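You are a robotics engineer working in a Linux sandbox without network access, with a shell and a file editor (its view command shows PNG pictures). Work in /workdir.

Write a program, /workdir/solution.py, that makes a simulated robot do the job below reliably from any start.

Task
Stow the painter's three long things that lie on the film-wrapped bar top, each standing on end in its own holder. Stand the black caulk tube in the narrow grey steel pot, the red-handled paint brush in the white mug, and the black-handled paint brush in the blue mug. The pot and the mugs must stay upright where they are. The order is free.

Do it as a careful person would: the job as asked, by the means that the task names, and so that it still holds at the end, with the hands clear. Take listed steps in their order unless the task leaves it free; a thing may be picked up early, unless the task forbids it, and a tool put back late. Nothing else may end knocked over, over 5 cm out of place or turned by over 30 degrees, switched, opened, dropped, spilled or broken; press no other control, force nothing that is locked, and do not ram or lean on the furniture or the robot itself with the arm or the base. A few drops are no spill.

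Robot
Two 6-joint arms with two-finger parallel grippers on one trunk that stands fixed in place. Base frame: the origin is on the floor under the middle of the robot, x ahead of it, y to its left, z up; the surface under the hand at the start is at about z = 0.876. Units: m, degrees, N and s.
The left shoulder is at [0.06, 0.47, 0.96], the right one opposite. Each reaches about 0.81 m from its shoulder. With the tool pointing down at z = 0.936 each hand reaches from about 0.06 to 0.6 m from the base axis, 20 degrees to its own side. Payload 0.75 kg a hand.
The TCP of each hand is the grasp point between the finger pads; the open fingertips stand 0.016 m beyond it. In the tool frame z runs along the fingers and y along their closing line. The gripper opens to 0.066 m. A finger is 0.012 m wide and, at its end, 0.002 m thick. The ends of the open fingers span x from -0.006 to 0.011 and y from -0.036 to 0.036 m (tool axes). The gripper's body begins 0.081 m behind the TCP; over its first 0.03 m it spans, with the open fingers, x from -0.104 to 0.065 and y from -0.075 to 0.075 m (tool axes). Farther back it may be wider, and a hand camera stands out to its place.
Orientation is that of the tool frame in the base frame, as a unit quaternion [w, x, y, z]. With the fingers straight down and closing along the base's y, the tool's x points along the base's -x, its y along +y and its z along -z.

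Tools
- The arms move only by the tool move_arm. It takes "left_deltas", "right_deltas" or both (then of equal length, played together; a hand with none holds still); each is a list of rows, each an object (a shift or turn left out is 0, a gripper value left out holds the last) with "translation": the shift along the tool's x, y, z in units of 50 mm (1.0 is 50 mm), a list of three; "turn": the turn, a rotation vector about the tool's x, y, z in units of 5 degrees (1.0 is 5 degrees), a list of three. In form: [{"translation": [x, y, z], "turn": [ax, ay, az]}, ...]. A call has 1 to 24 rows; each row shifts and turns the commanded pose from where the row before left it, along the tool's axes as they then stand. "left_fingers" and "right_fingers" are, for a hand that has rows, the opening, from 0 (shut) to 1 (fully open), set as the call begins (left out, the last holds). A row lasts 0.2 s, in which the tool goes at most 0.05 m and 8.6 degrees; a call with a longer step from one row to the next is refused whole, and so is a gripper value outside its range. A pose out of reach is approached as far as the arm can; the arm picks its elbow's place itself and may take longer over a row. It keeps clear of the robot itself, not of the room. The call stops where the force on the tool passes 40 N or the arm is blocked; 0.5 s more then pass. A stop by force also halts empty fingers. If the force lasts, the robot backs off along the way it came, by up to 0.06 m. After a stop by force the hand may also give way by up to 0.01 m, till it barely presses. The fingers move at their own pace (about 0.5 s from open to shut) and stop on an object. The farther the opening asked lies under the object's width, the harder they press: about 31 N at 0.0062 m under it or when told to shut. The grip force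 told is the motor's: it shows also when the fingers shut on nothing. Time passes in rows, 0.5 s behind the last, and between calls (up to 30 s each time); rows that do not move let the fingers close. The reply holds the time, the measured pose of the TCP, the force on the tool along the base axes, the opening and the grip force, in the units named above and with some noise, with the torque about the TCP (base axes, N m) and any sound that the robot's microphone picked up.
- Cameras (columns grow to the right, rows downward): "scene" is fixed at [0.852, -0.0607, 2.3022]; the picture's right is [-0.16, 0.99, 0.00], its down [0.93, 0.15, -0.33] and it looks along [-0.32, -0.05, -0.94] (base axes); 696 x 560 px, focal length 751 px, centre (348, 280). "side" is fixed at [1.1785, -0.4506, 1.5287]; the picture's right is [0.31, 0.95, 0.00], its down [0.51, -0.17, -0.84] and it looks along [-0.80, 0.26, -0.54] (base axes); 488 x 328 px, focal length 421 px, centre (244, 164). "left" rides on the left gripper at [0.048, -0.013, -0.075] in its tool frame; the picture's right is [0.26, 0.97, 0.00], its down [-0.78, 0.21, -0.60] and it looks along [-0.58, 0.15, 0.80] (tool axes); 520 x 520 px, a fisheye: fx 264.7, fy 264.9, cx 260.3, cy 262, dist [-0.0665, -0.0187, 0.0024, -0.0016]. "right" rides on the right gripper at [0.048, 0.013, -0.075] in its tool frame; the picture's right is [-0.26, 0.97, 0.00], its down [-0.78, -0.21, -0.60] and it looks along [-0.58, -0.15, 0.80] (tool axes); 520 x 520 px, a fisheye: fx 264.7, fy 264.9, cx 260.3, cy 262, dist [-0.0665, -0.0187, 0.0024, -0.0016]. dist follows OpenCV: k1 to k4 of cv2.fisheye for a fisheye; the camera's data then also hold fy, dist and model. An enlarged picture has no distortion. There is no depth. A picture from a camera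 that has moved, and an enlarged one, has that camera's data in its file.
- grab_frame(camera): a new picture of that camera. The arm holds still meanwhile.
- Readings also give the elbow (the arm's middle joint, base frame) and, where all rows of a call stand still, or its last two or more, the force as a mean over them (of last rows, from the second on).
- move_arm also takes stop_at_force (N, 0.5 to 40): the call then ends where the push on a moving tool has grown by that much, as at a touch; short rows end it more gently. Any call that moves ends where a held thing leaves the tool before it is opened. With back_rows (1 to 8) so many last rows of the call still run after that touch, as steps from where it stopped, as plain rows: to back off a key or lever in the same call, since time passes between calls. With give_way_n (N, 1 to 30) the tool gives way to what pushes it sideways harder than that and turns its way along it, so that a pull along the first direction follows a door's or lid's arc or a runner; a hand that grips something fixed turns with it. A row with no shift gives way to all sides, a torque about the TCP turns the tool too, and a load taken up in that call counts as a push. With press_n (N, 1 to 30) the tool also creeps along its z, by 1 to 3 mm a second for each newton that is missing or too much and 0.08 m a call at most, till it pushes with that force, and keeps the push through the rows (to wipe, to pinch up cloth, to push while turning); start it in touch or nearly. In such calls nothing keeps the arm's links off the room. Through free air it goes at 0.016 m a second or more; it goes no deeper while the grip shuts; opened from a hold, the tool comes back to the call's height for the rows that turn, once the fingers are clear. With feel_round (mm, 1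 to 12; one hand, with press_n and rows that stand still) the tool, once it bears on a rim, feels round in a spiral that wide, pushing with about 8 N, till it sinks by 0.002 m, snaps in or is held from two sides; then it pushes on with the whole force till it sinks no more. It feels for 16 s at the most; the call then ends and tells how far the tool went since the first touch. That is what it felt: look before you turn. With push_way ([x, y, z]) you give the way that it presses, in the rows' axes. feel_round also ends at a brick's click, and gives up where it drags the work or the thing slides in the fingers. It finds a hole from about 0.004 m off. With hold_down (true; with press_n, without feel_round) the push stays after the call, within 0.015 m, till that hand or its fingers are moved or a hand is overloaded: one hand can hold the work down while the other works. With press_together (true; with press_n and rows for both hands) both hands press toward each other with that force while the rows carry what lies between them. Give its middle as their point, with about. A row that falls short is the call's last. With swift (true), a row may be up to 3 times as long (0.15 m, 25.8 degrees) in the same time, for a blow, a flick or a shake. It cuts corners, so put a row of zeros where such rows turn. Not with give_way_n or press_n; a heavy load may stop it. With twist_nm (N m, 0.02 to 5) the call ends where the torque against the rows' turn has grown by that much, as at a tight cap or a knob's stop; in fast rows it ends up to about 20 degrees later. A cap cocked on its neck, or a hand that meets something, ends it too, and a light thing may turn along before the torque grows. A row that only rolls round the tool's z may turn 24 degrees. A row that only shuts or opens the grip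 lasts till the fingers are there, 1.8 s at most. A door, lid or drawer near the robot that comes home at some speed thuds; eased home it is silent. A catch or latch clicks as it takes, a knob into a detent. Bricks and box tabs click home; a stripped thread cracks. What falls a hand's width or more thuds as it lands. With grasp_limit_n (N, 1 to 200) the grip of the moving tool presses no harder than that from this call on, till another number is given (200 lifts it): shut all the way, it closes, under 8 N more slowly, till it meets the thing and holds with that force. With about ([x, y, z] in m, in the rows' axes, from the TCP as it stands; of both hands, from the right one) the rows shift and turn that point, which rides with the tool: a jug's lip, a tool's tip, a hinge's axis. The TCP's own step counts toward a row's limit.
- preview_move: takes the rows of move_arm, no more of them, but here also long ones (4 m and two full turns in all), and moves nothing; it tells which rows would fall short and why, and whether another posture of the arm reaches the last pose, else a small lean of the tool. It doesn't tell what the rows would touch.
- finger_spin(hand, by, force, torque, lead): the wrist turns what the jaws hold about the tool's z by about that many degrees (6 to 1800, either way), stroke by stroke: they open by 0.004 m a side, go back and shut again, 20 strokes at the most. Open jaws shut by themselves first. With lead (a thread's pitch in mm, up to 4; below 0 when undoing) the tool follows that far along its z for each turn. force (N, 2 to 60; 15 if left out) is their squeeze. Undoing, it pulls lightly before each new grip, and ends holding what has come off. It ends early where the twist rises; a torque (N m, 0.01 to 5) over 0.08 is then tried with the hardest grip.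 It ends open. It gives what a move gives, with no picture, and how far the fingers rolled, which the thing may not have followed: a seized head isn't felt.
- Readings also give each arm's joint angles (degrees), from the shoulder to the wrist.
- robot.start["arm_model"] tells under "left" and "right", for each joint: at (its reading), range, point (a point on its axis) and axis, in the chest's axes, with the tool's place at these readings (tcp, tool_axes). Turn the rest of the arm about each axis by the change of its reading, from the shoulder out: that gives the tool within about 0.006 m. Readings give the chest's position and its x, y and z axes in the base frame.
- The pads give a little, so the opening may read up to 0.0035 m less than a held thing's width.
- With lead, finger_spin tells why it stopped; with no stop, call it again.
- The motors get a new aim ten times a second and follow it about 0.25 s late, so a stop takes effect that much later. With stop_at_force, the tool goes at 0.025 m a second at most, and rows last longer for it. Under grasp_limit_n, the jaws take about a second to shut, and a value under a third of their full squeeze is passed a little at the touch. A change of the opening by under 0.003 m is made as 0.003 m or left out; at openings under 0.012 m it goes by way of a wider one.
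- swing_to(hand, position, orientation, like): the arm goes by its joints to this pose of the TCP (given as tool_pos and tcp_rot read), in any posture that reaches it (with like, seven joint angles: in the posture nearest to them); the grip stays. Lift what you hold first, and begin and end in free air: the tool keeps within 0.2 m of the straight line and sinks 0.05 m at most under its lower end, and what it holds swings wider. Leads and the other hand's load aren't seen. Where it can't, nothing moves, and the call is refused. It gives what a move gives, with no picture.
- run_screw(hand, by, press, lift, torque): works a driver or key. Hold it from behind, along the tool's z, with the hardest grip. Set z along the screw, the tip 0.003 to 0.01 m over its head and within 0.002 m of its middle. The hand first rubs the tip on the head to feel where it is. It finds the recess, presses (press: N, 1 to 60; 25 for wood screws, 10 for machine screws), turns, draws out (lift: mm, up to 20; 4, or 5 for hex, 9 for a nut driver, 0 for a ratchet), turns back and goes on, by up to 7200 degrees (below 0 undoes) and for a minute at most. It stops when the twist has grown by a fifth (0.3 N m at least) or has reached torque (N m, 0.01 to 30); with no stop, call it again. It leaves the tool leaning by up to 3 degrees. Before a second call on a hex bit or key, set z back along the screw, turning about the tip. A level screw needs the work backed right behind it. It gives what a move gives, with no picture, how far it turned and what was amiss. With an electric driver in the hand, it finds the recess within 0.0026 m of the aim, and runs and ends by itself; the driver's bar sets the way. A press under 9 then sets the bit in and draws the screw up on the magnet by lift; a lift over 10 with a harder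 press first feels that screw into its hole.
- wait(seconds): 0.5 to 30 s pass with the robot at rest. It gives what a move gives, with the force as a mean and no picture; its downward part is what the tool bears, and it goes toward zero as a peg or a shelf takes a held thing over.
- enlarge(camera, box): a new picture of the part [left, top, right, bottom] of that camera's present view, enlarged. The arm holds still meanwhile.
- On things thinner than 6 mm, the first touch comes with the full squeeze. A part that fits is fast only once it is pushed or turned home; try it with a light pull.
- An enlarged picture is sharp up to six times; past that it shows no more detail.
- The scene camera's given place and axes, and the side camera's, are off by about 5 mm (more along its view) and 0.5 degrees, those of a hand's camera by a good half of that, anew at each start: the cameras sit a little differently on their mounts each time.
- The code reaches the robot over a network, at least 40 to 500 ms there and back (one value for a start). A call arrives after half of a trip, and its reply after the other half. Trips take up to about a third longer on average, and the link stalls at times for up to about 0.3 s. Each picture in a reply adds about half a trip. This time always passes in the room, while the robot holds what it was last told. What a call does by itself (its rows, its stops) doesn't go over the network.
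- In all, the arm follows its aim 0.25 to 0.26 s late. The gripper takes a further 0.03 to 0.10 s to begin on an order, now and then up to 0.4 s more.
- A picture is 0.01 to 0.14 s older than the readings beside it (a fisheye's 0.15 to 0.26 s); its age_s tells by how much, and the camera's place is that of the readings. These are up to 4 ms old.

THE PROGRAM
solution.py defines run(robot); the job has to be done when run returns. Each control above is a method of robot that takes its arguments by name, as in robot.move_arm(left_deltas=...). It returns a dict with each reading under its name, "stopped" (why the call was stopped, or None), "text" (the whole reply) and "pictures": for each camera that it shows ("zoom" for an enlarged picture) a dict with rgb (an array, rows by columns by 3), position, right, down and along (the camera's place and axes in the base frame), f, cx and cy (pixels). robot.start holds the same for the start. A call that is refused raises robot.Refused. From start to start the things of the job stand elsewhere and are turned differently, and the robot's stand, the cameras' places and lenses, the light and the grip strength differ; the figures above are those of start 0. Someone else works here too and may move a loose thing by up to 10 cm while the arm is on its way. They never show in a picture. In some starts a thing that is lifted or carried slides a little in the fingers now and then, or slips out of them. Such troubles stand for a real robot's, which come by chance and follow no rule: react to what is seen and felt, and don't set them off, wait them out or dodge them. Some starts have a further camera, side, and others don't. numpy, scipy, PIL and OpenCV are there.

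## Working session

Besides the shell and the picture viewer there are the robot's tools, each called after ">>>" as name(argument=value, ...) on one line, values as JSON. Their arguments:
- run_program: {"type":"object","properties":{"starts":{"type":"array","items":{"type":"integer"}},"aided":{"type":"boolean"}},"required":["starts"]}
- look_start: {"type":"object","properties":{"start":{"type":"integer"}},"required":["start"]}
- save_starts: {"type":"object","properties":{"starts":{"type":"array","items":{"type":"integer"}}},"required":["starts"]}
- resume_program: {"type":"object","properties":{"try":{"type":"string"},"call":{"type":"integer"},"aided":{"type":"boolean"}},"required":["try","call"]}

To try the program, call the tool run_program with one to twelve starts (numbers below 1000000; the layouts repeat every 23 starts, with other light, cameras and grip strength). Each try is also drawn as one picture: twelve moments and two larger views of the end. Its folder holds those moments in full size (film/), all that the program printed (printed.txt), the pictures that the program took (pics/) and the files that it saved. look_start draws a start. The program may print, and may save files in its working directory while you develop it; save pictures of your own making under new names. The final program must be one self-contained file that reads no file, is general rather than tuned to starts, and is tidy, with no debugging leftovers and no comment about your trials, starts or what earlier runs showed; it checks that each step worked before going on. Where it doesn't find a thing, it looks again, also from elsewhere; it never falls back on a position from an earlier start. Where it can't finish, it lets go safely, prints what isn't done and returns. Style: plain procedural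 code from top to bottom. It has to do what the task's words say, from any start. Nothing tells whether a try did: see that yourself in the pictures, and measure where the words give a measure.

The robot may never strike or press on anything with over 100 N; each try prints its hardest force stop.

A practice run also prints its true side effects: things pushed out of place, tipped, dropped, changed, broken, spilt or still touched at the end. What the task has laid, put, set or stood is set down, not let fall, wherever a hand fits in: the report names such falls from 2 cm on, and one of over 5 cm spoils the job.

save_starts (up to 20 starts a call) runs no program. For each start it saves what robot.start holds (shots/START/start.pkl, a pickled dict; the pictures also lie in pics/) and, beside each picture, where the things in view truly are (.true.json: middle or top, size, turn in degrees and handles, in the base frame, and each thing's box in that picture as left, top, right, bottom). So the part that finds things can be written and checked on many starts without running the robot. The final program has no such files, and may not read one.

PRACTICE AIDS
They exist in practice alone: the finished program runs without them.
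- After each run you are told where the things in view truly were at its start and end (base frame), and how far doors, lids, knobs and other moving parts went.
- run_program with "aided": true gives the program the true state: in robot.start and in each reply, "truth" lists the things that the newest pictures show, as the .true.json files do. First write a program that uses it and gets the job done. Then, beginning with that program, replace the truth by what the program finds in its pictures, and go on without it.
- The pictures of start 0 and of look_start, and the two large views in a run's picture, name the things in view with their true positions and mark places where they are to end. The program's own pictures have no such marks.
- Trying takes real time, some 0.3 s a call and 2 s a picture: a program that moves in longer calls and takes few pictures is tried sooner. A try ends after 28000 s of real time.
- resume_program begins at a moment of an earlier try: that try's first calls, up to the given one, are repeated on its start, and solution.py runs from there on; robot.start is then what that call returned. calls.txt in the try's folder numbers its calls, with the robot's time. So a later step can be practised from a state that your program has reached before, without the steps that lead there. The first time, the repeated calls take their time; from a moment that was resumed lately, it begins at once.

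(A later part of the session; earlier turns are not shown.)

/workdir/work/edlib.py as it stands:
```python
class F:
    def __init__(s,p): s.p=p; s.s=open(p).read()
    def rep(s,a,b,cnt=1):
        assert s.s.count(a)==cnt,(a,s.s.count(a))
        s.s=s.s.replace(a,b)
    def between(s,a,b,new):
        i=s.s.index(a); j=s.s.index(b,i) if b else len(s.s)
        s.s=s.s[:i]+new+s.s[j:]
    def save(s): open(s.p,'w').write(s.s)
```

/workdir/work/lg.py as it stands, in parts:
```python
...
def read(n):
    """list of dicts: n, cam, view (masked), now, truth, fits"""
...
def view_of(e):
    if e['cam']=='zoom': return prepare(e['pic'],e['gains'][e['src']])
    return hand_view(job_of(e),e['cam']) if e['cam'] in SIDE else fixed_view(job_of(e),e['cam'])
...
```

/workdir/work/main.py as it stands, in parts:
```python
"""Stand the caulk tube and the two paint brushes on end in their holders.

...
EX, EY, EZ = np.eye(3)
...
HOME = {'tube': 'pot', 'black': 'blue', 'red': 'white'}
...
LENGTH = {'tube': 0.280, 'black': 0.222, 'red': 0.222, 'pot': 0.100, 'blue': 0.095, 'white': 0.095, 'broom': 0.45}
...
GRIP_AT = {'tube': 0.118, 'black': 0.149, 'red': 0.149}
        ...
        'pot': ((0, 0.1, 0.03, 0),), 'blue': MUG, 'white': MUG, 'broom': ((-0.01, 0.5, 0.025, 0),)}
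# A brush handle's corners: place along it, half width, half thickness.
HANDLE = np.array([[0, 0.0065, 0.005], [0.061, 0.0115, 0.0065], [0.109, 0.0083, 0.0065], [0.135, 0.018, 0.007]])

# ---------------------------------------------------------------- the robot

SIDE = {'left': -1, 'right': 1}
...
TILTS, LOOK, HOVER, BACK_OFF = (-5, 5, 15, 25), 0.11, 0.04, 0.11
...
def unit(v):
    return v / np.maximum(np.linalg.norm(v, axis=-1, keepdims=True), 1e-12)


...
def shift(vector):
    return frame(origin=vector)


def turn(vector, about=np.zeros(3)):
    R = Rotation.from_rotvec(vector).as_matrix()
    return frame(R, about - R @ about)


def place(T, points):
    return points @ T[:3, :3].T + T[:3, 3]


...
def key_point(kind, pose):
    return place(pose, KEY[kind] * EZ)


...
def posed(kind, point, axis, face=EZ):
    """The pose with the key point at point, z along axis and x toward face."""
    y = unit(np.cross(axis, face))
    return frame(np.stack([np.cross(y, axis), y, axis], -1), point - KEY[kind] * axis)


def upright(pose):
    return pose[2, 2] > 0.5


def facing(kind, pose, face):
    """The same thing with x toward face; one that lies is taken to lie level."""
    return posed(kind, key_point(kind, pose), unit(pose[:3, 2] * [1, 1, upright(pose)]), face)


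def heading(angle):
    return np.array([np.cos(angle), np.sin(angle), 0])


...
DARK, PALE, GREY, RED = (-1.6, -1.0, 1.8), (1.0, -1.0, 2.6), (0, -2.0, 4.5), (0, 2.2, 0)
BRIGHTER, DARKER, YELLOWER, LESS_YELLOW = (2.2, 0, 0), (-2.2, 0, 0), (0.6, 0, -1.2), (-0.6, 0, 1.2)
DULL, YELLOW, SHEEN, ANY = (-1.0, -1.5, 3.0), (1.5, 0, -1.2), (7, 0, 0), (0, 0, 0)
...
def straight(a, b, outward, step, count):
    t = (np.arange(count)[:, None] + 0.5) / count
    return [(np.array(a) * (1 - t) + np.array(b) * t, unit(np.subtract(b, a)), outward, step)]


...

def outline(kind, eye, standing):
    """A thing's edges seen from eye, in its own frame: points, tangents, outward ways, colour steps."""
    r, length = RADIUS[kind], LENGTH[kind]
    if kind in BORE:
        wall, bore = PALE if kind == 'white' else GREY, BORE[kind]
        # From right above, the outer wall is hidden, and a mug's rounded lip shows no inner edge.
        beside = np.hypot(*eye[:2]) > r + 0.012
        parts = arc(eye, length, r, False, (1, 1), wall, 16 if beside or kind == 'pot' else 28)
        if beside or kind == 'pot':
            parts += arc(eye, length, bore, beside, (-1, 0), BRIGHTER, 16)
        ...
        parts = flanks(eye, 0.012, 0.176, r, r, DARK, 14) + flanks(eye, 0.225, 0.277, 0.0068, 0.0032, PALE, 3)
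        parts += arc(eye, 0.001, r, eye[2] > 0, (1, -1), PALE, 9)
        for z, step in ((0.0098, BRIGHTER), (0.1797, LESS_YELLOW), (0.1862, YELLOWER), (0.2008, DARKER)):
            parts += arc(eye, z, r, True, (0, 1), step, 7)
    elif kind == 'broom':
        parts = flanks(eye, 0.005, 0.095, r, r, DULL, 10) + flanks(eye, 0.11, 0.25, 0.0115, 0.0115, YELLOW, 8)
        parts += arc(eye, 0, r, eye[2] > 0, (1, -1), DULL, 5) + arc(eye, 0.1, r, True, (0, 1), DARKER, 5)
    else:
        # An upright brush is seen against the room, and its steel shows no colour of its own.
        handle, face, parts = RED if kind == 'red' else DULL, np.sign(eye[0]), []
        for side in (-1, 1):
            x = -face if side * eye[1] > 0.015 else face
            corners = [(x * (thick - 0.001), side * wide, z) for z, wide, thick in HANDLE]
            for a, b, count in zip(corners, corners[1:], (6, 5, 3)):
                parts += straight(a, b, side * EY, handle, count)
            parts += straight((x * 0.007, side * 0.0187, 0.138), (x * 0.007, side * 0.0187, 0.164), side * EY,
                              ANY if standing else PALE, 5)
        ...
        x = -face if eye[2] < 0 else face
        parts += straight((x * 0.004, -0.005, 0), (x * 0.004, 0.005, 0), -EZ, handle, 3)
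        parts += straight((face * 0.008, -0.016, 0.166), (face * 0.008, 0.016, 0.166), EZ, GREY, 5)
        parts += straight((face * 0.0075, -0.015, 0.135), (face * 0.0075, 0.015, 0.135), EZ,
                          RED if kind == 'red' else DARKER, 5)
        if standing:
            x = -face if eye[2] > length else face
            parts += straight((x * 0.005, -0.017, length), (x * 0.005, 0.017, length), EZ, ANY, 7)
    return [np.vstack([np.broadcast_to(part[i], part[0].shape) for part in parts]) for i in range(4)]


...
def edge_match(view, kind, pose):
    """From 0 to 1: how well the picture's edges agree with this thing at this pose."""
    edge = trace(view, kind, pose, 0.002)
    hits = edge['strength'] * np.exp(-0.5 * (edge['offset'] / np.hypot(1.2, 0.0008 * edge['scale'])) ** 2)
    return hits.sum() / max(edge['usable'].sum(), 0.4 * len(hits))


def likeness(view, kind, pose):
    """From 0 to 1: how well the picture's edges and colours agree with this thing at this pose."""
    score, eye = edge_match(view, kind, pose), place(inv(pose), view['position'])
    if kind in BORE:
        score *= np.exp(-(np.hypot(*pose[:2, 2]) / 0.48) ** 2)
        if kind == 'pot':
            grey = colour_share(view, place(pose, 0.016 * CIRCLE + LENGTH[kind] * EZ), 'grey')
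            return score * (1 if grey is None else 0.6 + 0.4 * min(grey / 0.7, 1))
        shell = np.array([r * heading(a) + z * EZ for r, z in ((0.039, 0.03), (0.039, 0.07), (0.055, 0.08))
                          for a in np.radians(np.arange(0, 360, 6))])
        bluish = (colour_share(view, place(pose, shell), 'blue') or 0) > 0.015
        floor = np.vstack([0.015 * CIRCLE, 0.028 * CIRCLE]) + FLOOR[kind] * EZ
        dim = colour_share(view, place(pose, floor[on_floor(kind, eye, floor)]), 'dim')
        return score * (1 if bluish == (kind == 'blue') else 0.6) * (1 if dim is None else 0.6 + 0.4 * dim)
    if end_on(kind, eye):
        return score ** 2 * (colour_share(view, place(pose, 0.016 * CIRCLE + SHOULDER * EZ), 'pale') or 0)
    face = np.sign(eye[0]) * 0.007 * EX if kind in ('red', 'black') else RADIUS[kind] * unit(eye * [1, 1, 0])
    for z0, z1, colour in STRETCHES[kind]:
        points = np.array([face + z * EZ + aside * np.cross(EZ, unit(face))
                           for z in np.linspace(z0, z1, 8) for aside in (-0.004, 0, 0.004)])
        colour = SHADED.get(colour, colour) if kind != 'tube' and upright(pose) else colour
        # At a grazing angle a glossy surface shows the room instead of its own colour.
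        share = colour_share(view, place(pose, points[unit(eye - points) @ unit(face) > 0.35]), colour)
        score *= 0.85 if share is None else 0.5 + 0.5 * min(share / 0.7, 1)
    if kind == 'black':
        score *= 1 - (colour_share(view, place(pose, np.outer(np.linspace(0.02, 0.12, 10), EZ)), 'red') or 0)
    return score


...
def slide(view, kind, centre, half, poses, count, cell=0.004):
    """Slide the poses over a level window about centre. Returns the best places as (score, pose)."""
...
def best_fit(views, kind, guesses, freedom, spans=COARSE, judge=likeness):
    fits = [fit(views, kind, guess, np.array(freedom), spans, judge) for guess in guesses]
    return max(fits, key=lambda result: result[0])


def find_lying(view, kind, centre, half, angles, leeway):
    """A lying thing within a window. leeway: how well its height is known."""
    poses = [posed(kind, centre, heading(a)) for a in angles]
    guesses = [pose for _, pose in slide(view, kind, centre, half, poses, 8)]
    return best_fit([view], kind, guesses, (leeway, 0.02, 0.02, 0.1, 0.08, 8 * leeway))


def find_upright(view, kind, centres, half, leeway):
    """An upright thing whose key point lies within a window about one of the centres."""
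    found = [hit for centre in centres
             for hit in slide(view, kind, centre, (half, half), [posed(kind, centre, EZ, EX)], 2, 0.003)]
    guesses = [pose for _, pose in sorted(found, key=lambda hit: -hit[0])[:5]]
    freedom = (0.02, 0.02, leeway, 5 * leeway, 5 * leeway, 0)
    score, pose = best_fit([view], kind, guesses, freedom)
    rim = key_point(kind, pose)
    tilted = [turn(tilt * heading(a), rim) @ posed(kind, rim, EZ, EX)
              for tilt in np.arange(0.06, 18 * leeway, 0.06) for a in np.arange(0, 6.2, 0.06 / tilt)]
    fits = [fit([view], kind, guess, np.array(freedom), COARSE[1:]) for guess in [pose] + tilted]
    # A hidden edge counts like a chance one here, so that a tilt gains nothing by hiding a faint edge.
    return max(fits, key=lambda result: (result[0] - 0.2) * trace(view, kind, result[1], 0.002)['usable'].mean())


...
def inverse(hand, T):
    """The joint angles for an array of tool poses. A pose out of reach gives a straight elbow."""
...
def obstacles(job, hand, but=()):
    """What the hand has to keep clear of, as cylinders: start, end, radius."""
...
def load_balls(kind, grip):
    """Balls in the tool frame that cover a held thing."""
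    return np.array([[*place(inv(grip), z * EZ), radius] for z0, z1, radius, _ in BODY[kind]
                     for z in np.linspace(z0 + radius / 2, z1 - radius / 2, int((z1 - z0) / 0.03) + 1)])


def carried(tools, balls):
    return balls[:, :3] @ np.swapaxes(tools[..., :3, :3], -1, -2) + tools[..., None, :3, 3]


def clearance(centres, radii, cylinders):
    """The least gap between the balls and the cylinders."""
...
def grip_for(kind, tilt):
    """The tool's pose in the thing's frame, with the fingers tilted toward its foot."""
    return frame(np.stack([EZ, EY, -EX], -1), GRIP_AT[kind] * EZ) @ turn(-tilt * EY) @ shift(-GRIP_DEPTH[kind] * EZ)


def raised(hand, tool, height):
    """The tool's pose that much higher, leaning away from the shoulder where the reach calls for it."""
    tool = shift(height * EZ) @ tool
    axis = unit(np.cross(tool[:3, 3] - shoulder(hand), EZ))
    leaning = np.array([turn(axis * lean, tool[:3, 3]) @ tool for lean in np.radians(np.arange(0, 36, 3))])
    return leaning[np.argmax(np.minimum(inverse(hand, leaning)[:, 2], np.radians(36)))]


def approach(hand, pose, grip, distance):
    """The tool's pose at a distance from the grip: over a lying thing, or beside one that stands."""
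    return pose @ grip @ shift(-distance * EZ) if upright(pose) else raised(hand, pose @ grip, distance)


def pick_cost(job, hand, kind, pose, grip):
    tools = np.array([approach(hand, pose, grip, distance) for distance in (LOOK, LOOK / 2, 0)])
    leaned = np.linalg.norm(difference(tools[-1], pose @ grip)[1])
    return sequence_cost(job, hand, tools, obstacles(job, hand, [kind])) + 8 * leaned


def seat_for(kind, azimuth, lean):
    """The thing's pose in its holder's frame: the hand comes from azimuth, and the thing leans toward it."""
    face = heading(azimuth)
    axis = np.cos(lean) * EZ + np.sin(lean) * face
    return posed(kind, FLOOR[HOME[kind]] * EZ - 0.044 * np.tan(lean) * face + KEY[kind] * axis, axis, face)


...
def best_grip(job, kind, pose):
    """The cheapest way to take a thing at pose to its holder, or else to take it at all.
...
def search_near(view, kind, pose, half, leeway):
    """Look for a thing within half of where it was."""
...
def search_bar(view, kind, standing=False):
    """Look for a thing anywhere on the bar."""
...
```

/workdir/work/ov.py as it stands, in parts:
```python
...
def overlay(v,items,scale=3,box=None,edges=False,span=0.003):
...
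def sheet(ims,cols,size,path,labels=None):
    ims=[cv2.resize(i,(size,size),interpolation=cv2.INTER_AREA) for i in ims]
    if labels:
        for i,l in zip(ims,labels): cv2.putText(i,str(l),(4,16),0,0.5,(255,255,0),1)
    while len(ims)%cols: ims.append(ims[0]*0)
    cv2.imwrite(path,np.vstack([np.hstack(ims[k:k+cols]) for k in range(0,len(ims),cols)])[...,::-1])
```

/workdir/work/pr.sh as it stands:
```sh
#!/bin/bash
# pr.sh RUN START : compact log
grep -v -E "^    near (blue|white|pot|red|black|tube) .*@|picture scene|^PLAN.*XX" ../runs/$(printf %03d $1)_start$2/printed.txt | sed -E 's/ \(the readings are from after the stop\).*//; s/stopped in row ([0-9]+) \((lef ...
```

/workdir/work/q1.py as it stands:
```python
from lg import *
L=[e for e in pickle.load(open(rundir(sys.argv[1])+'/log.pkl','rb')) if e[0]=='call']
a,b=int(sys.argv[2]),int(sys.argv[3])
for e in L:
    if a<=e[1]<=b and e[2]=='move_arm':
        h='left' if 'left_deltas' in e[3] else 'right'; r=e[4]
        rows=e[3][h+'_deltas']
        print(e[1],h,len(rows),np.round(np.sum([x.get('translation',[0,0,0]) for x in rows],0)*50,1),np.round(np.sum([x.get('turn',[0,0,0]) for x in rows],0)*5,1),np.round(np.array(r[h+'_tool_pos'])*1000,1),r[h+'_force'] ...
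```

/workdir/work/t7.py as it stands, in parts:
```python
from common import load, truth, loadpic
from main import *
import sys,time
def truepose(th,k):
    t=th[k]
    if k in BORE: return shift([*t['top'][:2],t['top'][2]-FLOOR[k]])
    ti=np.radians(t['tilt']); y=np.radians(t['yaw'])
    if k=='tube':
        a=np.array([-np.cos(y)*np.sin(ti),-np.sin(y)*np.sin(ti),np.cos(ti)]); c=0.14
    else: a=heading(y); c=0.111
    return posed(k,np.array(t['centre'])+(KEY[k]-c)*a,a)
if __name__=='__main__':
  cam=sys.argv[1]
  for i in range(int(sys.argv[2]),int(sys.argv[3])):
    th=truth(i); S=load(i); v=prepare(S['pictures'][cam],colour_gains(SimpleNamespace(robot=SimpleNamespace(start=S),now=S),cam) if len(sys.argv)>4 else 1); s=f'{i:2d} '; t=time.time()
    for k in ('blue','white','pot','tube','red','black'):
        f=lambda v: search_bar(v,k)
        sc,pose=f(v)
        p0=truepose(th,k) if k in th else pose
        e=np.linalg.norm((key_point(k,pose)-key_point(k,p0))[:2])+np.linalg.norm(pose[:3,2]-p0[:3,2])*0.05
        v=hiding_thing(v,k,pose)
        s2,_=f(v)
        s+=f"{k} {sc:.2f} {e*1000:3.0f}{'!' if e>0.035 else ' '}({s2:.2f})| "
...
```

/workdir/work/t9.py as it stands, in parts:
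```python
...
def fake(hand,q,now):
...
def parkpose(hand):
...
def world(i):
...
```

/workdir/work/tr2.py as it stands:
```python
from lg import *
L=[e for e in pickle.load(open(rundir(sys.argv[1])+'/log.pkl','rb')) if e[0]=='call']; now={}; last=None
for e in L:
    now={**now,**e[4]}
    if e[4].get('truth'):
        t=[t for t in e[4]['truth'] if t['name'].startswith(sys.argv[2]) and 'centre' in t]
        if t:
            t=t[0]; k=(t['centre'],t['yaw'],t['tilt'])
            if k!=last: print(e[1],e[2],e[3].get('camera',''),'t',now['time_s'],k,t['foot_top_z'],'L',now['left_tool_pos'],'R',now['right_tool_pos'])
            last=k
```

```bash
cd /workdir/work; export OMP_NUM_THREADS=1; ./pr.sh 21 6 | grep -v "^    \(in_place\|SIGHT\|CREEP\|EASE\)" | head -90; python3 tr2.py 21:6 paint | head -5;  python3 tr2.py 21:6 sash | head -5; python3 tr2.py 21:9 paint | head -3; ls ../runs/021_start6 ../runs/021_start6/film
```

```text
    bar blue 0.81 [616.,166.,976.] ax[-0.032,-0.001,0.999]
    bar white 0.78 [509.,408.,976.] ax[-0.012,-0.01,1.]
    bar pot 0.72 [652.,-279.,975.] ax[0.006,-0.011,1.]
    bar tube 0.68 [509.,-113.,902.] ax[-0.017,-0.999,0.027]
    bar red 0.88 [423.,254.,892.] ax[-0.997,-0.015,0.075]
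    bar black 0.67 [420.,176.,891.] ax[-0.999,0.012,0.044]
    broom 0.73 [655.,338.,969.] ax[0.648,-0.132,-0.751]
PLAN tube cost 1.72 right tilt 15
  #6 picture right
    near tube 0.54 [495.,-118.,904.] ax[0.017,-0.997,-0.08]
  #10 picture right
    near tube 0.53 [495.,-118.,904.] ax[0.025,-0.997,-0.077]
  #13 picture right
    near tube 0.54 [494.,-118.,904.] ax[0.021,-0.996,-0.083]
    offset [-7.6,-2.4,0.]
  #20 t36 right rows 4 {'right_fingers': 0} pos [493.4,-118.5,901.4] F [-2.,-3.,3.] w 0.0439  
  #25 picture right
    ring 0.81    foot 0.64    held tube True 0.48/0.37 tcp in thing [-5.3,1.3,117.8] tilt 9.8 side 0.2 foot [572.4,-299.7,1033.1] ax [0.057,-0.101,0.993]
  #28 picture right
    near pot 0.84 [636.,-274.,980.] ax[0.019,0.013,1.]
    near pot 0.83 [634.,-275.,981.] ax[0.005,0.007,1.]
  #36 picture right
  #42 picture right
  #53 picture right
  #60 picture right
  #75 t102 right rows 4 {'right_fingers': 1} pos [638.9,-278.4,1001.7] F [-2.,-2.,-0.] w 0.0658  
  #78 picture right
    near pot 0.48 [621.,-264.,991.] ax[-0.092,0.038,0.995]
    STAND tube thing 0.49 foot [-1.6,-3.2,-4.8] lean 3
    bar tube 0.20 [729.,131.,903.] ax[-0.002,-0.998,-0.066]
PLAN black cost 0.73 left tilt 15
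  #84 picture left
    near black 0.58 [395.,169.,893.] ax[-0.999,-0.025,0.04]
  #87 picture left
    near black 0.49 [396.,171.,894.] ax[-0.998,-0.03,0.049]
  #89 picture left
    near black 0.45 [396.,172.,895.] ax[-0.999,-0.027,0.039]
    offset [-12.9,-2.7,0.]
  #97 t138 left rows 4 {'left_fingers': 0} pos [392.5,171.4,903.8] F [-6.,5.,3.] w 0.0372  
  #104 picture left
    held black True 0.64/0.64 tcp in thing [8.,0.1,153.3] tilt 13.5 side -0.6 foot [590.3,161.8,1027.2] ax [0.212,-0.001,0.977]
  #106 picture left
    near blue 0.58 [593.,158.,993.] ax[-0.013,0.047,0.999]
    near blue 0.90 [593.,157.,987.] ax[-0.008,0.042,0.999]
  #110 picture left
  #116 picture left
  #132 t185 left rows 4 {'left_fingers': 1} pos [605.7,166.4,1040.5] F [-7.,3.,1.] w 0.0660  
  #135 picture left
    near blue 0.79 [595.,166.,982.] ax[-0.038,0.038,0.999]
    STAND black thing 0.63 foot [-22.7,-1.4,7.] lean 32
    bar tube 0.18 [754.,-504.,903.] ax[-0.002,-0.979,0.205]
    bar black 0.40 [700.,281.,892.] ax[-0.704,0.71,-0.013]
PLAN red cost 0.33 left tilt 15
  #141 picture left
    near red 0.79 [397.,248.,895.] ax[-1.,-0.024,0.012]
  #144 picture left
    near red 0.59 [400.,251.,892.] ax[-1.,-0.025,-0.008]
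  #146 picture left
    near red 0.03 [396.,253.,895.] ax[-0.979,0.204,-0.017]
Setback: the red-handled brush is not where it was.
  #147 t218 left rows 4 {'left_fingers': 1} pos [395.5,249.2,934.5] F [-1.,-1.,6.] w 0.0660  
    bar tube 0.19 [754.,-504.,903.] ax[-0.002,-0.979,0.205]
    bar black 0.40 [701.,281.,892.] ax[-0.702,0.713,-0.013]
    near red 0.05 [410.,225.,892.] ax[-0.998,0.064,0.004]
    bar red 0.74 [484.,192.,891.] ax[-0.894,-0.441,0.073]
PLAN red cost 0.39 left tilt 15
  #155 picture left
    near red 0.57 [476.,218.,874.] ax[-0.8,-0.598,0.038]
  #159 picture left
    near red 0.57 [480.,222.,875.] ax[-0.787,-0.611,0.088]
  #162 picture left
    near red 0.57 [482.,225.,875.] ax[-0.788,-0.61,0.08]
    offset [-13.5,5.7,0.]
Setback: the fingers do not get round the red-handled brush.
  #168 t254 left rows 4 {'left_fingers': 1} pos [480.3,222.6,903.2] F [-2.,0.,5.] w 0.0659  
    bar tube 0.19 [795.,-495.,903.] ax[-0.01,-0.98,0.197]
    bar black 0.40 [700.,289.,892.] ax[-0.704,0.71,-0.013]
    near red 0.81 [492.,228.,892.] ax[-0.763,-0.644,0.054]
PLAN red cost 0.44 left tilt 15
  #175 picture left
    near red 0.71 [545.,272.,889.] ax[-0.765,-0.644,0.001]
  #177 picture left
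    near red 0.65 [577.,280.,891.] ax[-0.816,-0.578,0.002]
Setback: the red-handled brush is not where it was.
    bar tube 0.19 [754.,-495.,903.] ax[-0.002,-0.979,0.205]
    bar black 0.42 [722.,347.,892.] ax[-0.663,0.749,0.017]
    near red 0.09 [523.,235.,892.] ax[-0.793,-0.61,-0.013]
    bar red 0.77 [585.,289.,892.] ax[-0.845,-0.534,-0.038]
PLAN red cost inf left tilt -5
Setback: neither hand can get at the red-handled brush.
0 start  t 0.0 ([0.439, 0.17, 0.895], -180.0, 0) [0.886, 0.903] L [0.2986, 0.1921, 1.1309] R [0.2815, -0.0702, 1.0836]
97 move_arm  t 138.1 ([0.439, 0.169, 0.895], -180.0, 1) [0.887, 0.903] L [0.3925, 0.1714, 0.9038] R [0.1376, -0.2036, 1.103]
98 move_arm  t 140.4 ([0.425, 0.174, 0.935], -180.0, 2) [0.924, 0.946] L [0.3785, 0.1752, 0.9427] R [0.1376, -0.2037, 1.103]
99 move_arm  t 141.9 ([0.423, 0.17, 0.957], -180.0, 3) [0.944, 0.97] L [0.3766, 0.1717, 0.9634] R [0.1376, -0.2037, 1.103]
101 move_arm  t 148.8 ([0.505, 0.121, 1.087], 70.0, 56) [1.006, 1.168] L [0.5101, 0.1578, 1.1167] R [0.1376, -0.2037, 1.103]
0 start  t 0.0 ([0.442, 0.25, 0.895], 180.0, 0) [0.886, 0.903] L [0.2986, 0.1921, 1.1309] R [0.2815, -0.0702, 1.0836]
145 move_arm  t 215.6 ([0.494, 0.238, 0.915], 171.0, 12) [0.884, 0.946] L [0.3957, 0.2489, 0.935] R [0.1376, -0.2037, 1.1029]
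146 grab_frame left t 215.6 ([0.492, 0.239, 0.905], 174.0, 51) [0.878, 0.932] L [0.3957, 0.2489, 0.935] R [0.1376, -0.2037, 1.1029]
147 move_arm  t 217.5 ([0.495, 0.218, 0.879], -168.0, 18) [0.853, 0.905] L [0.3955, 0.2492, 0.9345] R [0.1376, -0.2037, 1.1029]
148 move_arm  t 220.8 ([0.519, 0.199, 0.878], -159.0, 15) [0.853, 0.904] L [0.369, 0.2501, 1.0245] R [0.1376, -0.2037, 1.1029]
0 start  t 0.0 ([0.513, 0.025, 0.895], 95.0, 0) [0.887, 0.904] L [0.2643, 0.1189, 1.1294] R [0.3397, -0.7042, 1.0733]
31 move_arm  t 67.5 ([0.505, 0.054, 0.895], 95.0, 0) [0.886, 0.903] L [0.509, 0.0605, 0.9408] R [0.138, -0.201, 1.1]
53 move_arm  t 101.4 ([0.507, 0.054, 0.895], 94.0, 0) [0.887, 0.904] L [0.502, 0.0935, 0.9072] R [0.1375, -0.2023, 1.1023]
../runs/021_start6:
calls.txt
film
film.png
log.pkl
pics
printed.txt
solution.py

../runs/021_start6/film:
00_0s.png
01_18s.png
02_40s.png
03_58s.png
04_80s.png
05_105s.png
06_129s.png
07_154s.png
08_201s.png
09_226s.png
10_274s.png
11_292s.png
```

```bash
cd /workdir/work; export OMP_NUM_THREADS=1; python3 tr2.py 21:6 sash | cut -c1-150 | head -60; python3 q1.py 21:6 138 150; python3 lg.py 21:6 4 450 141 144 146 155 159 162 175 177
```

```text
0 start  t 0.0 ([0.442, 0.25, 0.895], 180.0, 0) [0.886, 0.903] L [0.2986, 0.1921, 1.1309] R [0.2815, -0.0702, 1.0836]
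145 move_arm  t 215.6 ([0.494, 0.238, 0.915], 171.0, 12) [0.884, 0.946] L [0.3957, 0.2489, 0.935] R [0.1376, -0.2037, 1.1029]
146 grab_frame left t 215.6 ([0.492, 0.239, 0.905], 174.0, 51) [0.878, 0.932] L [0.3957, 0.2489, 0.935] R [0.1376, -0.2037, 1.1029]
147 move_arm  t 217.5 ([0.495, 0.218, 0.879], -168.0, 18) [0.853, 0.905] L [0.3955, 0.2492, 0.9345] R [0.1376, -0.2037, 1.1029]
148 move_arm  t 220.8 ([0.519, 0.199, 0.878], -159.0, 15) [0.853, 0.904] L [0.369, 0.2501, 1.0245] R [0.1376, -0.2037, 1.1029]
149 move_arm  t 222.1 ([0.519, 0.199, 0.875], -158.0, 5) [0.863, 0.886] L [0.3672, 0.2492, 1.041] R [0.1376, -0.2037, 1.1029]
150 move_arm  t 226.1 ([0.514, 0.213, 0.875], -153.0, 5) [0.863, 0.886] L [0.1372, 0.2018, 1.1002] R [0.1376, -0.2037, 1.1029]
151 grab_frame scene t 226.1 ([0.515, 0.214, 0.875], -153.0, 5) [0.863, 0.886] L [0.1372, 0.2018, 1.1002] R [0.1376, -0.2037, 1.1029]
152 move_arm  t 236.9 ([0.513, 0.24, 0.874], -144.0, 2) [0.864, 0.884] L [0.4765, 0.1888, 1.0195] R [0.1376, -0.2037, 1.1029]
153 move_arm  t 238.0 ([0.513, 0.242, 0.875], -144.0, 1) [0.865, 0.885] L [0.4827, 0.1894, 1.0125] R [0.1376, -0.2037, 1.1029]
156 move_arm  t 240.9 ([0.514, 0.244, 0.875], -144.0, 1) [0.865, 0.884] L [0.4762, 0.2143, 0.9402] R [0.1376, -0.2037, 1.1029]
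157 move_arm  t 242.0 ([0.515, 0.244, 0.875], -145.0, 1) [0.865, 0.885] L [0.4738, 0.2164, 0.9361] R [0.1376, -0.2037, 1.1029]
158 move_arm  t 243.1 ([0.515, 0.245, 0.875], -145.0, 1) [0.865, 0.885] L [0.4742, 0.2164, 0.9443] R [0.1376, -0.2037, 1.1029]
159 grab_frame left t 243.1 ([0.516, 0.245, 0.875], -145.0, 1) [0.865, 0.885] L [0.4742, 0.2164, 0.9443] R [0.1376, -0.2037, 1.1029]
160 move_arm  t 245.1 ([0.516, 0.246, 0.874], -145.0, 1) [0.864, 0.884] L [0.478, 0.2181, 0.9328] R [0.1376, -0.2037, 1.1029]
161 move_arm  t 246.4 ([0.517, 0.247, 0.875], -145.0, 1) [0.865, 0.885] L [0.4781, 0.2213, 0.922] R [0.1376, -0.2037, 1.1029]
162 grab_frame left t 246.4 ([0.517, 0.247, 0.874], -145.0, 1) [0.865, 0.884] L [0.4781, 0.2213, 0.922] R [0.1376, -0.2037, 1.1029]
163 move_arm  t 248.2 ([0.517, 0.248, 0.875], -145.0, 1) [0.865, 0.885] L [0.4793, 0.2244, 0.9132] R [0.1376, -0.2037, 1.1029]
164 move_arm  t 249.5 ([0.518, 0.249, 0.875], -145.0, 1) [0.865, 0.885] L [0.4808, 0.2229, 0.9063] R [0.1376, -0.2037, 1.1029]
165 move_arm  t 250.8 ([0.519, 0.25, 0.874], -145.0, 1) [0.865, 0.884] L [0.4805, 0.2226, 0.9032] R [0.1376, -0.2037, 1.1029]
166 move_arm  t 251.9 ([0.519, 0.251, 0.875], -145.0, 1) [0.865, 0.885] L [0.4805, 0.2226, 0.9031] R [0.1376, -0.2037, 1.1029]
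167 move_arm  t 253.0 ([0.519, 0.25, 0.877], -145.0, 2) [0.865, 0.889] L [0.4803, 0.2226, 0.9032] R [0.1376, -0.2037, 1.1029]
168 move_arm  t 254.4 ([0.519, 0.25, 0.877], -144.0, 0) [0.868, 0.886] L [0.4803, 0.2226, 0.9032] R [0.1376, -0.2037, 1.1029]
169 move_arm  t 257.8 ([0.517, 0.251, 0.877], -142.0, 1) [0.867, 0.887] L [0.4581, 0.2065, 0.9864] R [0.1376, -0.2037, 1.1029]
170 move_arm  t 259.3 ([0.518, 0.25, 0.877], -141.0, 0) [0.868, 0.886] L [0.4553, 0.205, 1.0094] R [0.1376, -0.2037, 1.1029]
171 move_arm  t 264.3 ([0.518, 0.249, 0.877], -140.0, 1) [0.867, 0.887] L [0.1376, 0.1993, 1.1041] R [0.1376, -0.2037, 1.1029]
173 move_arm  t 273.4 ([0.58, 0.297, 0.891], -142.0, 7) [0.868, 0.913] L [0.4837, 0.2256, 1.014] R [0.1376, -0.2037, 1.1029]
174 grab_frame scene t 273.4 ([0.582, 0.298, 0.892], -142.0, 8) [0.868, 0.916] L [0.4837, 0.2256, 1.014] R [0.1376, -0.2037, 1.1029]
175 grab_frame left t 273.4 ([0.585, 0.302, 0.893], -141.0, 9) [0.868, 0.917] L [0.4837, 0.2256, 1.014] R [0.1376, -0.2037, 1.1029]
176 move_arm  t 276.7 ([0.612, 0.301, 0.892], -146.0, 1) [0.882, 0.903] L [0.5435, 0.2698, 0.9611] R [0.1376, -0.2037, 1.1029]
139 left 14 [-204.1  160.5  117. ] [ -5.1 -12.9 -57.7] [ 403.3  252.8 1019.3] [-11.8, 7.0, -3.8] [0.2, 0.44, 0.08] [36.0, 1.5, 0.0, 97.3, -8.0, 69.3, 38.6] 
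142 left 6 [22.2 -4.2 49.1] [-1.3 -0.8 -0.6] [397.7 245.6 970.6] [2.2, 0.5, 7.6] [0.24, 0.41, 0.12] [38.1, 3.2, 0.0, 104.8, -10.6, 60.0, 44.3] 
143 left 2 [4.4 2.4 3.3] [-0.6  0.4  0.6] [394.3 247.7 965.3] [2.4, -1.1, 6.7] [0.25, 0.37, 0.1] [38.3, 3.3, 0.0, 105.8, -11.0, 59.7, 44.4] 
145 left 4 [ 5.9  3.4 30.8] [-0.1  0.1 -0. ] [395.7 248.9 935. ] [0.3, -1.5, 7.7] [0.23, 0.42, 0.13] [38.0, 5.4, 0.0, 109.3, -11.6, 53.9, 45.0] 
147 left 4 [0 0 0] [0 0 0] [395.5 249.2 934.5] [-0.7, -1.3, 6.1] [0.23, 0.36, 0.08] [38.0, 5.4, 0.0, 109.4, -11.6, 53.9, 45.0] 
148 left 13 [   0.    0. -110.] [0. 0. 0.] [ 369.   250.1 1024.5] [2.8, 0.2, -8.5] [-0.21, -0.42, -0.06] [40.9, -2.0, 0.0, 100.3, -10.9, 72.8, 44.7] 
149 left 3 [ -1.9  -0.8 -16.3] [ 1.9 -1.3 -0. ] [ 367.2  249.2 1041. ] [1.6, 0.5, -8.9] [-0.21, -0.4, -0.06] [40.9, -3.7, 0.0, 99.3, -10.4, 73.5, 44.0] 
150 left 13 [ 180.  -128.1  -88.5] [ 6.9 14.6 57.9] [ 137.2  201.8 1100.2] [0.9, 0.8, -8.3] [-0.45, -0.04, 0.03] [74.9, -15.2, 0.0, 98.5, -1.4, 96.1, 17.5] 
```

View /workdir/work/a.png

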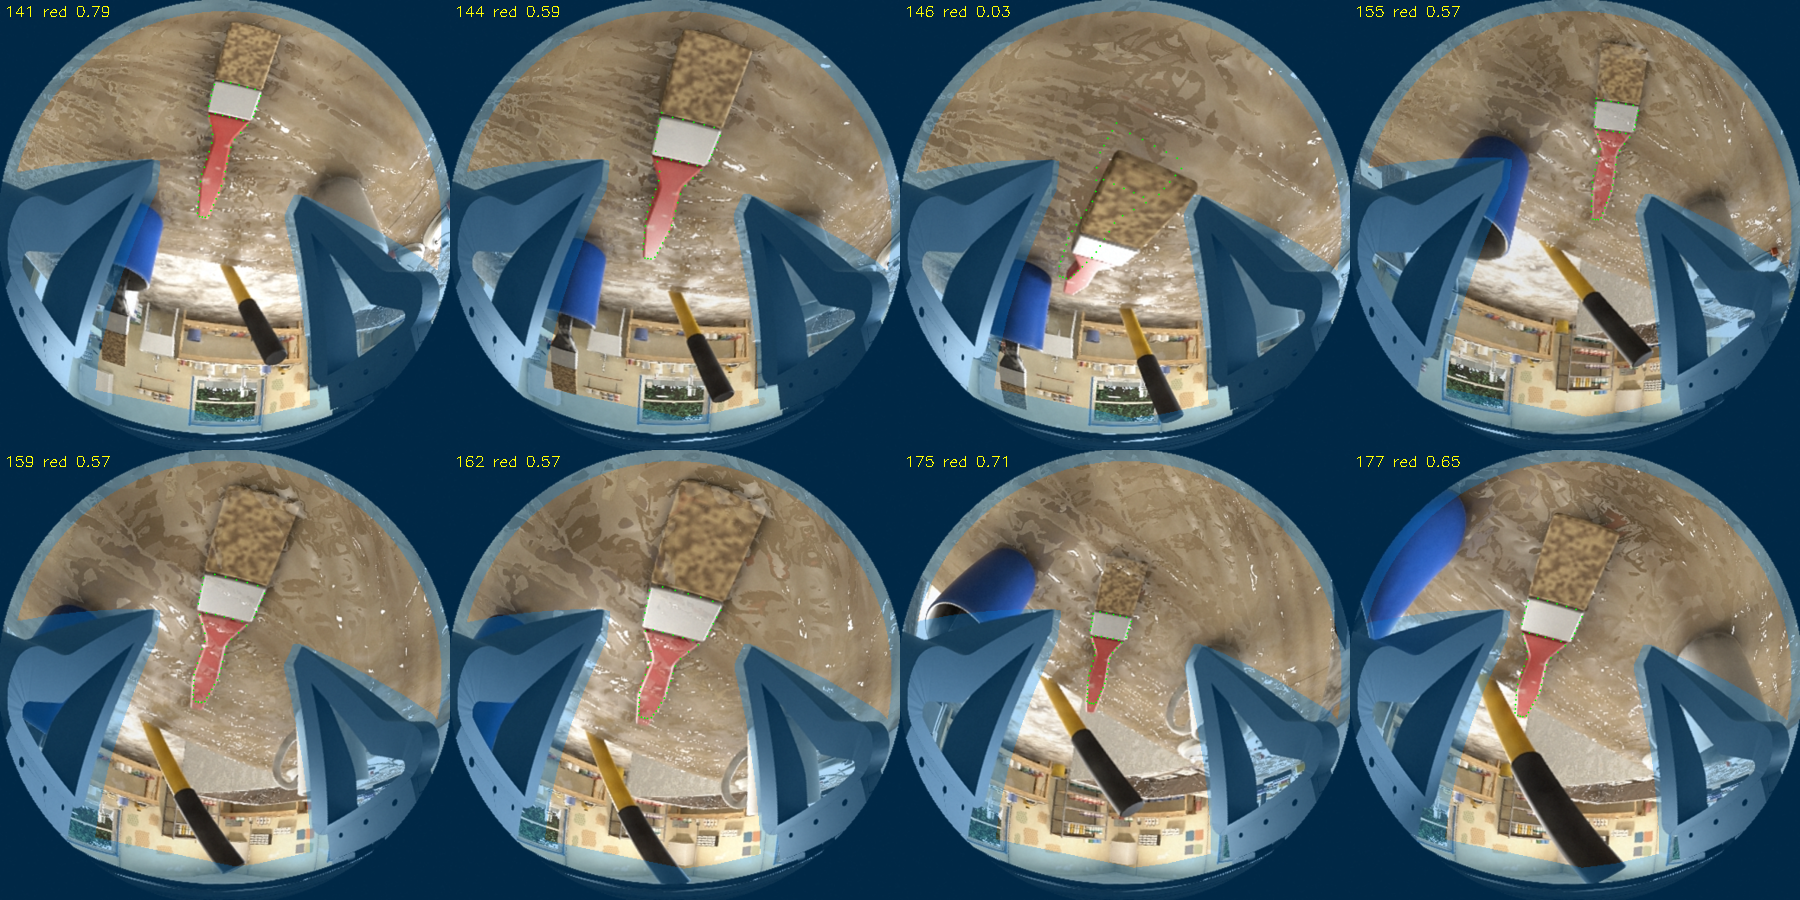

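```bash
cd /workdir/work; export OMP_NUM_THREADS=1; cat > t15.py <<'E'
from t9 import *
import main
from multiprocessing import Pool
def feas(job,k,pose,tilts,rev=False,at=0,roll=0):
    best=np.inf
    for hand,tilt in itertools.product(SIDE,tilts):
        g=grip_for(k,np.radians(tilt))
        if rev: g=turn(np.pi*EX,GRIP_AT[k]*EZ)@g
        g=shift(at*EZ)@turn(roll*EZ)@g
        best=min(best,pick_cost(job,hand,k,facing(k,pose,EZ),g))
    return best
def work(i):
    rng=np.random.default_rng(i); P0,o=world(i); out=[]
    for k in HOME:
        if HOME[k] not in P0 or k not in P0: continue
        n=0
        for _ in range(200):
            P=dict(P0); job=SimpleNamespace(now={},poses=P,held=None,missing=set(),grip=None,stowed=[])
            for h in SIDE: fake(h,inverse(h,parkpose(h)),job.now)
            for other in HOME:
                if other==k: break
                if other in P and HOME[other] in P: P[other]=shift(P[HOME[other]][:3,3])@seat_for(other,rng.uniform(0,6.28),0 if other=='tube' else 0.5)
            c=place(P0[k],0.11*EZ); d=rng.uniform(0.03,0.10)*heading(rng.uniform(0,6.28))
            p=shift(d)@turn(rng.uniform(-0.4,0.4)*EZ,c)@P0[k]
            B=load_balls(k,np.eye(4))
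            if clearance(carried(p,B),B[:,3],obstacles(job,'left',[k]))<0.003: continue
            P[k]=p; n+=1
            c0=best_grip(job,k,p)[0]
            r=[i,k,c0]
            if c0>20:
                r+=[feas(job,k,p,TILTS),feas(job,k,p,(-35,-25,-15,35,45)),feas(job,k,p,(-25,-15,-5,5,15,25),True),min(feas(job,k,p,(-15,0,15),rev,0,a) for a in (-.3,.3) for rev in (0,1)),min(feas(job,k,p,(-15,0,15),rev,a) for a in ((-.05,.05) if k=='tube' else (-0.09,0.03)) for rev in (0,1))]
            out.append(r)
            if n==10: break
    return out
if __name__=='__main__':
    with Pool(2) as Q: R=sum(Q.map(work,range(23)),[])
    for k in HOME:
        A=[r for r in R if r[1]==k]; print(k,len(A),'inf',sum(not np.isfinite(r[2]) for r in A),'noseat',sum(np.isfinite(r[2]) and r[2]>50 for r in A),'>20',sum(r[2]>20 for r in A))
    for r in R:
        if r[2]>20: print(r[:2],np.round(r[2:],1))
E
time python3 t15.py
```

```text
tube 220 inf 7 noseat 0 >20 7
black 230 inf 18 noseat 0 >20 18
red 230 inf 16 noseat 0 >20 16
[1, 'black'] [inf inf inf inf 3.7 1.2]
[2, 'black'] [inf inf 5.4 5.4 1.1 0.5]
[4, 'black'] [inf inf inf inf  5.  1.]
[6, 'black'] [inf inf inf inf 4.8 0.6]
[6, 'black'] [inf inf inf inf 1.1 inf]
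[6, 'black'] [inf inf inf inf 5.1 0.4]
[6, 'red'] [inf inf 2.2 inf 1.6 0.6]
[7, 'black'] [inf inf inf inf 1.  0.9]
[7, 'red'] [inf inf inf inf inf  1.]
[7, 'red'] [inf inf inf inf 3.2 0.2]
[8, 'black'] [inf inf inf inf 5.7 inf]
[8, 'black'] [inf inf inf inf 5.3 inf]
[8, 'black'] [inf inf inf inf 5.7 0.3]
[9, 'tube'] [inf inf inf inf inf 1.5]
[9, 'tube'] [inf inf inf inf  3. inf]
[9, 'tube'] [inf inf inf inf 3.5 inf]
[11, 'black'] [inf inf inf inf 3.5 0.4]
[11, 'black'] [inf inf inf inf 0.9 0.2]
[12, 'black'] [inf inf inf inf inf 0.2]
[13, 'black'] [inf inf inf inf inf 0.3]
[14, 'tube'] [inf inf 1.6 1.6 1.1 0.4]
[14, 'tube'] [inf inf inf inf 1.9 0.7]
[14, 'tube'] [inf inf 2.2 1.7 1.3 0.5]
[15, 'red'] [inf inf 1.1 5.  5.3 1.4]
[16, 'red'] [inf inf 0.8 0.2 0.4 0.2]
[16, 'red'] [inf inf inf 0.2 0.4 0.2]
[16, 'red'] [inf inf inf inf 0.8 0.4]
[16, 'red'] [inf inf inf 0.2 0.4 0.2]
[16, 'red'] [inf inf inf inf 1.5 0.8]
[16, 'red'] [inf inf inf 0.2 0.4 0.2]
[17, 'black'] [inf inf inf inf 4.4 inf]
[18, 'black'] [inf inf inf inf 0.9 1. ]
[18, 'red'] [inf inf inf inf inf inf]
[19, 'black'] [inf inf inf 2.2 1.9 0.4]
[19, 'red'] [inf inf 2.6 0.2 0.3 0.2]
[19, 'red'] [inf inf inf inf inf 0.3]
[19, 'red'] [inf inf 1.2 1.3 0.5 0.2]
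[20, 'tube'] [inf inf inf inf inf 1.2]
[20, 'red'] [inf inf inf inf inf 2.4]
[20, 'red'] [inf inf 7.  5.5 2.8 1.1]
[21, 'black'] [inf inf inf inf 5.9 0.4]
real	0m45.435s
user	1m22.998s
sys	0m2.277s
```

```bash
cd /workdir/work; export OMP_NUM_THREADS=1; python3 - <<'E'
from edlib import F
f=F('main.py')
# brush outline
f.between('''        # An upright brush is seen against the room''','''    return [np.vstack([np.broadcast_to(part[i]''','''        parts = brush_edges(kind, eye, standing)
''')
f.rep('''def outline(kind, eye, standing):
''','''def front(eye):
    """The way out of that face of a brush, broad or narrow, which the eye sees more of."""
    return np.sign(eye[1]) * EY if abs(eye[1]) > 2.5 * abs(eye[0]) else np.sign(eye[0]) * EX


def brush_edges(kind, eye, standing):
    """Close by, a glossy black handle may look light. An upright brush is seen against a room of any colour."""
    def across(z, half, behind, outward, step, count):
        middle, aside = z * EZ + front(eye) * half * (-1 if behind else 1), np.cross(EZ, front(eye)) * half
        return straight(middle - 0.85 * aside, middle + 0.85 * aside, outward, step, count)

    handle = RED if kind == 'red' else DULL if standing or np.hypot(*eye[:2]) > 0.3 else GREY
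    parts = across(0, (0.004, 0.006, 0), eye[2] < 0, -EZ, handle, 3)
    parts += across(0.135, (0.0075, 0.018, 0), False, EZ, RED if kind == 'red' else DARKER, 5)
    parts += across(0.166, (0.008, 0.0187, 0), False, EZ, GREY, 5)
    if standing:
        parts += across(LENGTH[kind], (0.005, 0.019, 0), eye[2] > LENGTH[kind], EZ, ANY, 7)
    for side in (-1, 1):
        corner = np.array([np.sign(eye[0]) * (-1 if side * eye[1] > 0.015 else 1), side, 1])
        outward = corner * [1, 1, 0]
        for a, b, count in zip(HANDLE * corner, HANDLE[1:] * corner, (6, 5, 3)):
            parts += straight(a, b, outward, handle, count)
        parts += straight(*FERRULE * corner, outward, ANY if standing else PALE, 5)
        if standing:
            parts += straight(*BRISTLES * corner, outward, ANY, 7)
    return parts


def outline(kind, eye, standing):
''')
f.between('''# A brush handle's corners''','''# ---------------------------------------------------------------- the robot''','''# The corners of a brush's parts: half thickness, half width, place along it.
HANDLE = np.array([[0.004, 0.0065, 0], [0.0055, 0.0115, 0.061], [0.0055, 0.0083, 0.109], [0.006, 0.018, 0.135]])
FERRULE = np.array([[0.007, 0.0187, 0.138], [0.007, 0.0187, 0.164]])
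BRISTLES = np.array([[0.006, 0.018, 0.168], [0.005, 0.019, 0.22]])

''')
f.rep('''face = np.sign(eye[0]) * 0.007 * EX if kind in ('red', 'black') else''','''face = front(eye) * (0.007, 0.012, 0) if kind in ('red', 'black') else''')
f.between('''def find_lying(''','''def find_upright(''','''def find_lying(view, kind, centre, half, angles, leeway):
    """A lying thing within a window; a brush may lie flat or on its edge. leeway: how well its height is known."""
    fits = []
    for roll, count in ((0, 8),) if kind == 'tube' else ((0, 8), (np.pi / 2, 4)):
        poses = [posed(kind, centre, heading(a)) @ turn(roll * EZ) for a in angles]
        guesses = [pose for _, pose in slide(view, kind, centre, half, poses, count)]
        shifts = (0.02, leeway, 0.02) if roll else (leeway, 0.02, 0.02)
        fits.append(best_fit([view], kind, guesses, (*shifts, 0.09, 0.09, 8 * leeway)))
    return max(fits, key=lambda result: result[0])


''')
f.between('''def approach(''','''def pick_cost(''','''def approach(hand, pose, grip, distance):
    """The tool's pose drawn back from the grip by this distance."""
    tool = pose @ grip @ shift(-distance * EZ)
    return tool if upright(pose) else raised(hand, tool, 0)


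''')
f.save()
E
cat > t16.py <<'E'
from lg import *
E=read('21:112'); ims=[];lab=[]
p0=posed('black',np.array([0.362,-0.08,0.892]),unit(np.array([0.34,-0.94,0])))
for e in E:
    if e['n'] in (117,118,119,123,126,128,140,141,142):
        v=view_of(e)
        if e['cam'] in SIDE: sc,p=search_near(v,'black',p0,0.04,0.012)
        else: sc,p=search_bar(v,'black')
        print(e['n'],e['cam'],round(sc,2),round(edge_match(v,'black',p),2),np.round(key_point('black',p)*1000),p[2,:3].round(2),p[:3,2].round(2),[t for t in e['truth'] if t['name']=='paint brush'][:1])
        ims.append(overlay(v,[('black',p)],3,'auto')); lab.append(f"{e['n']} {sc:.2f}")
sheet(ims,4,450,'a.png',lab)
E
python3 t16.py
```

```text
118 scene 0.76 0.76 [377. -78. 891.] [ 0.   -1.   -0.05] [ 0.4  -0.92 -0.05] [{'name': 'paint brush', 'centre': [0.358, -0.053, 0.903], 'size': [0.222, 0.038, 0.016], 'yaw': -68.0, 'tilt': 90, 'foot_top_z': [0.868, 0.937]}]
119 side 0.77 0.77 [362. -83. 892.] [-0.  -1.   0.1] [ 0.35 -0.93  0.1 ] [{'name': 'paint brush', 'centre': [0.358, -0.053, 0.903], 'size': [0.222, 0.038, 0.016], 'yaw': -68.0, 'tilt': 90, 'foot_top_z': [0.868, 0.937]}]
123 right 0.76 0.76 [370. -73. 897.] [ 0.01 -1.    0.06] [ 0.39 -0.92  0.06] [{'name': 'paint brush', 'centre': [0.358, -0.053, 0.903], 'size': [0.222, 0.038, 0.016], 'yaw': -68.0, 'tilt': 90, 'foot_top_z': [0.868, 0.937]}]
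126 right 0.71 0.73 [370. -76. 903.] [-0.01 -1.    0.08] [ 0.39 -0.92  0.08] [{'name': 'paint brush', 'centre': [0.358, -0.053, 0.903], 'size': [0.222, 0.038, 0.016], 'yaw': -68.0, 'tilt': 90, 'foot_top_z': [0.868, 0.937]}]
128 right 0.6 0.66 [371. -79. 909.] [-0.04 -0.99  0.1 ] [ 0.38 -0.92  0.1 ] [{'name': 'paint brush', 'centre': [0.358, -0.053, 0.903], 'size': [0.222, 0.038, 0.016], 'yaw': -68.0, 'tilt': 90, 'foot_top_z': [0.868, 0.937]}]
141 scene 0.76 0.76 [377. -79. 891.] [ 0.01 -1.   -0.02] [ 0.4  -0.92 -0.02] [{'name': 'paint brush', 'centre': [0.357, -0.054, 0.903], 'size': [0.222, 0.038, 0.016], 'yaw': -68.0, 'tilt': 90, 'foot_top_z': [0.868, 0.937]}]
142 side 0.75 0.75 [362. -83. 892.] [-0.01 -0.99  0.1 ] [ 0.35 -0.93  0.1 ] [{'name': 'paint brush', 'centre': [0.357, -0.054, 0.903], 'size': [0.222, 0.038, 0.016], 'yaw': -68.0, 'tilt': 90, 'foot_top_z': [0.868, 0.937]}]
```

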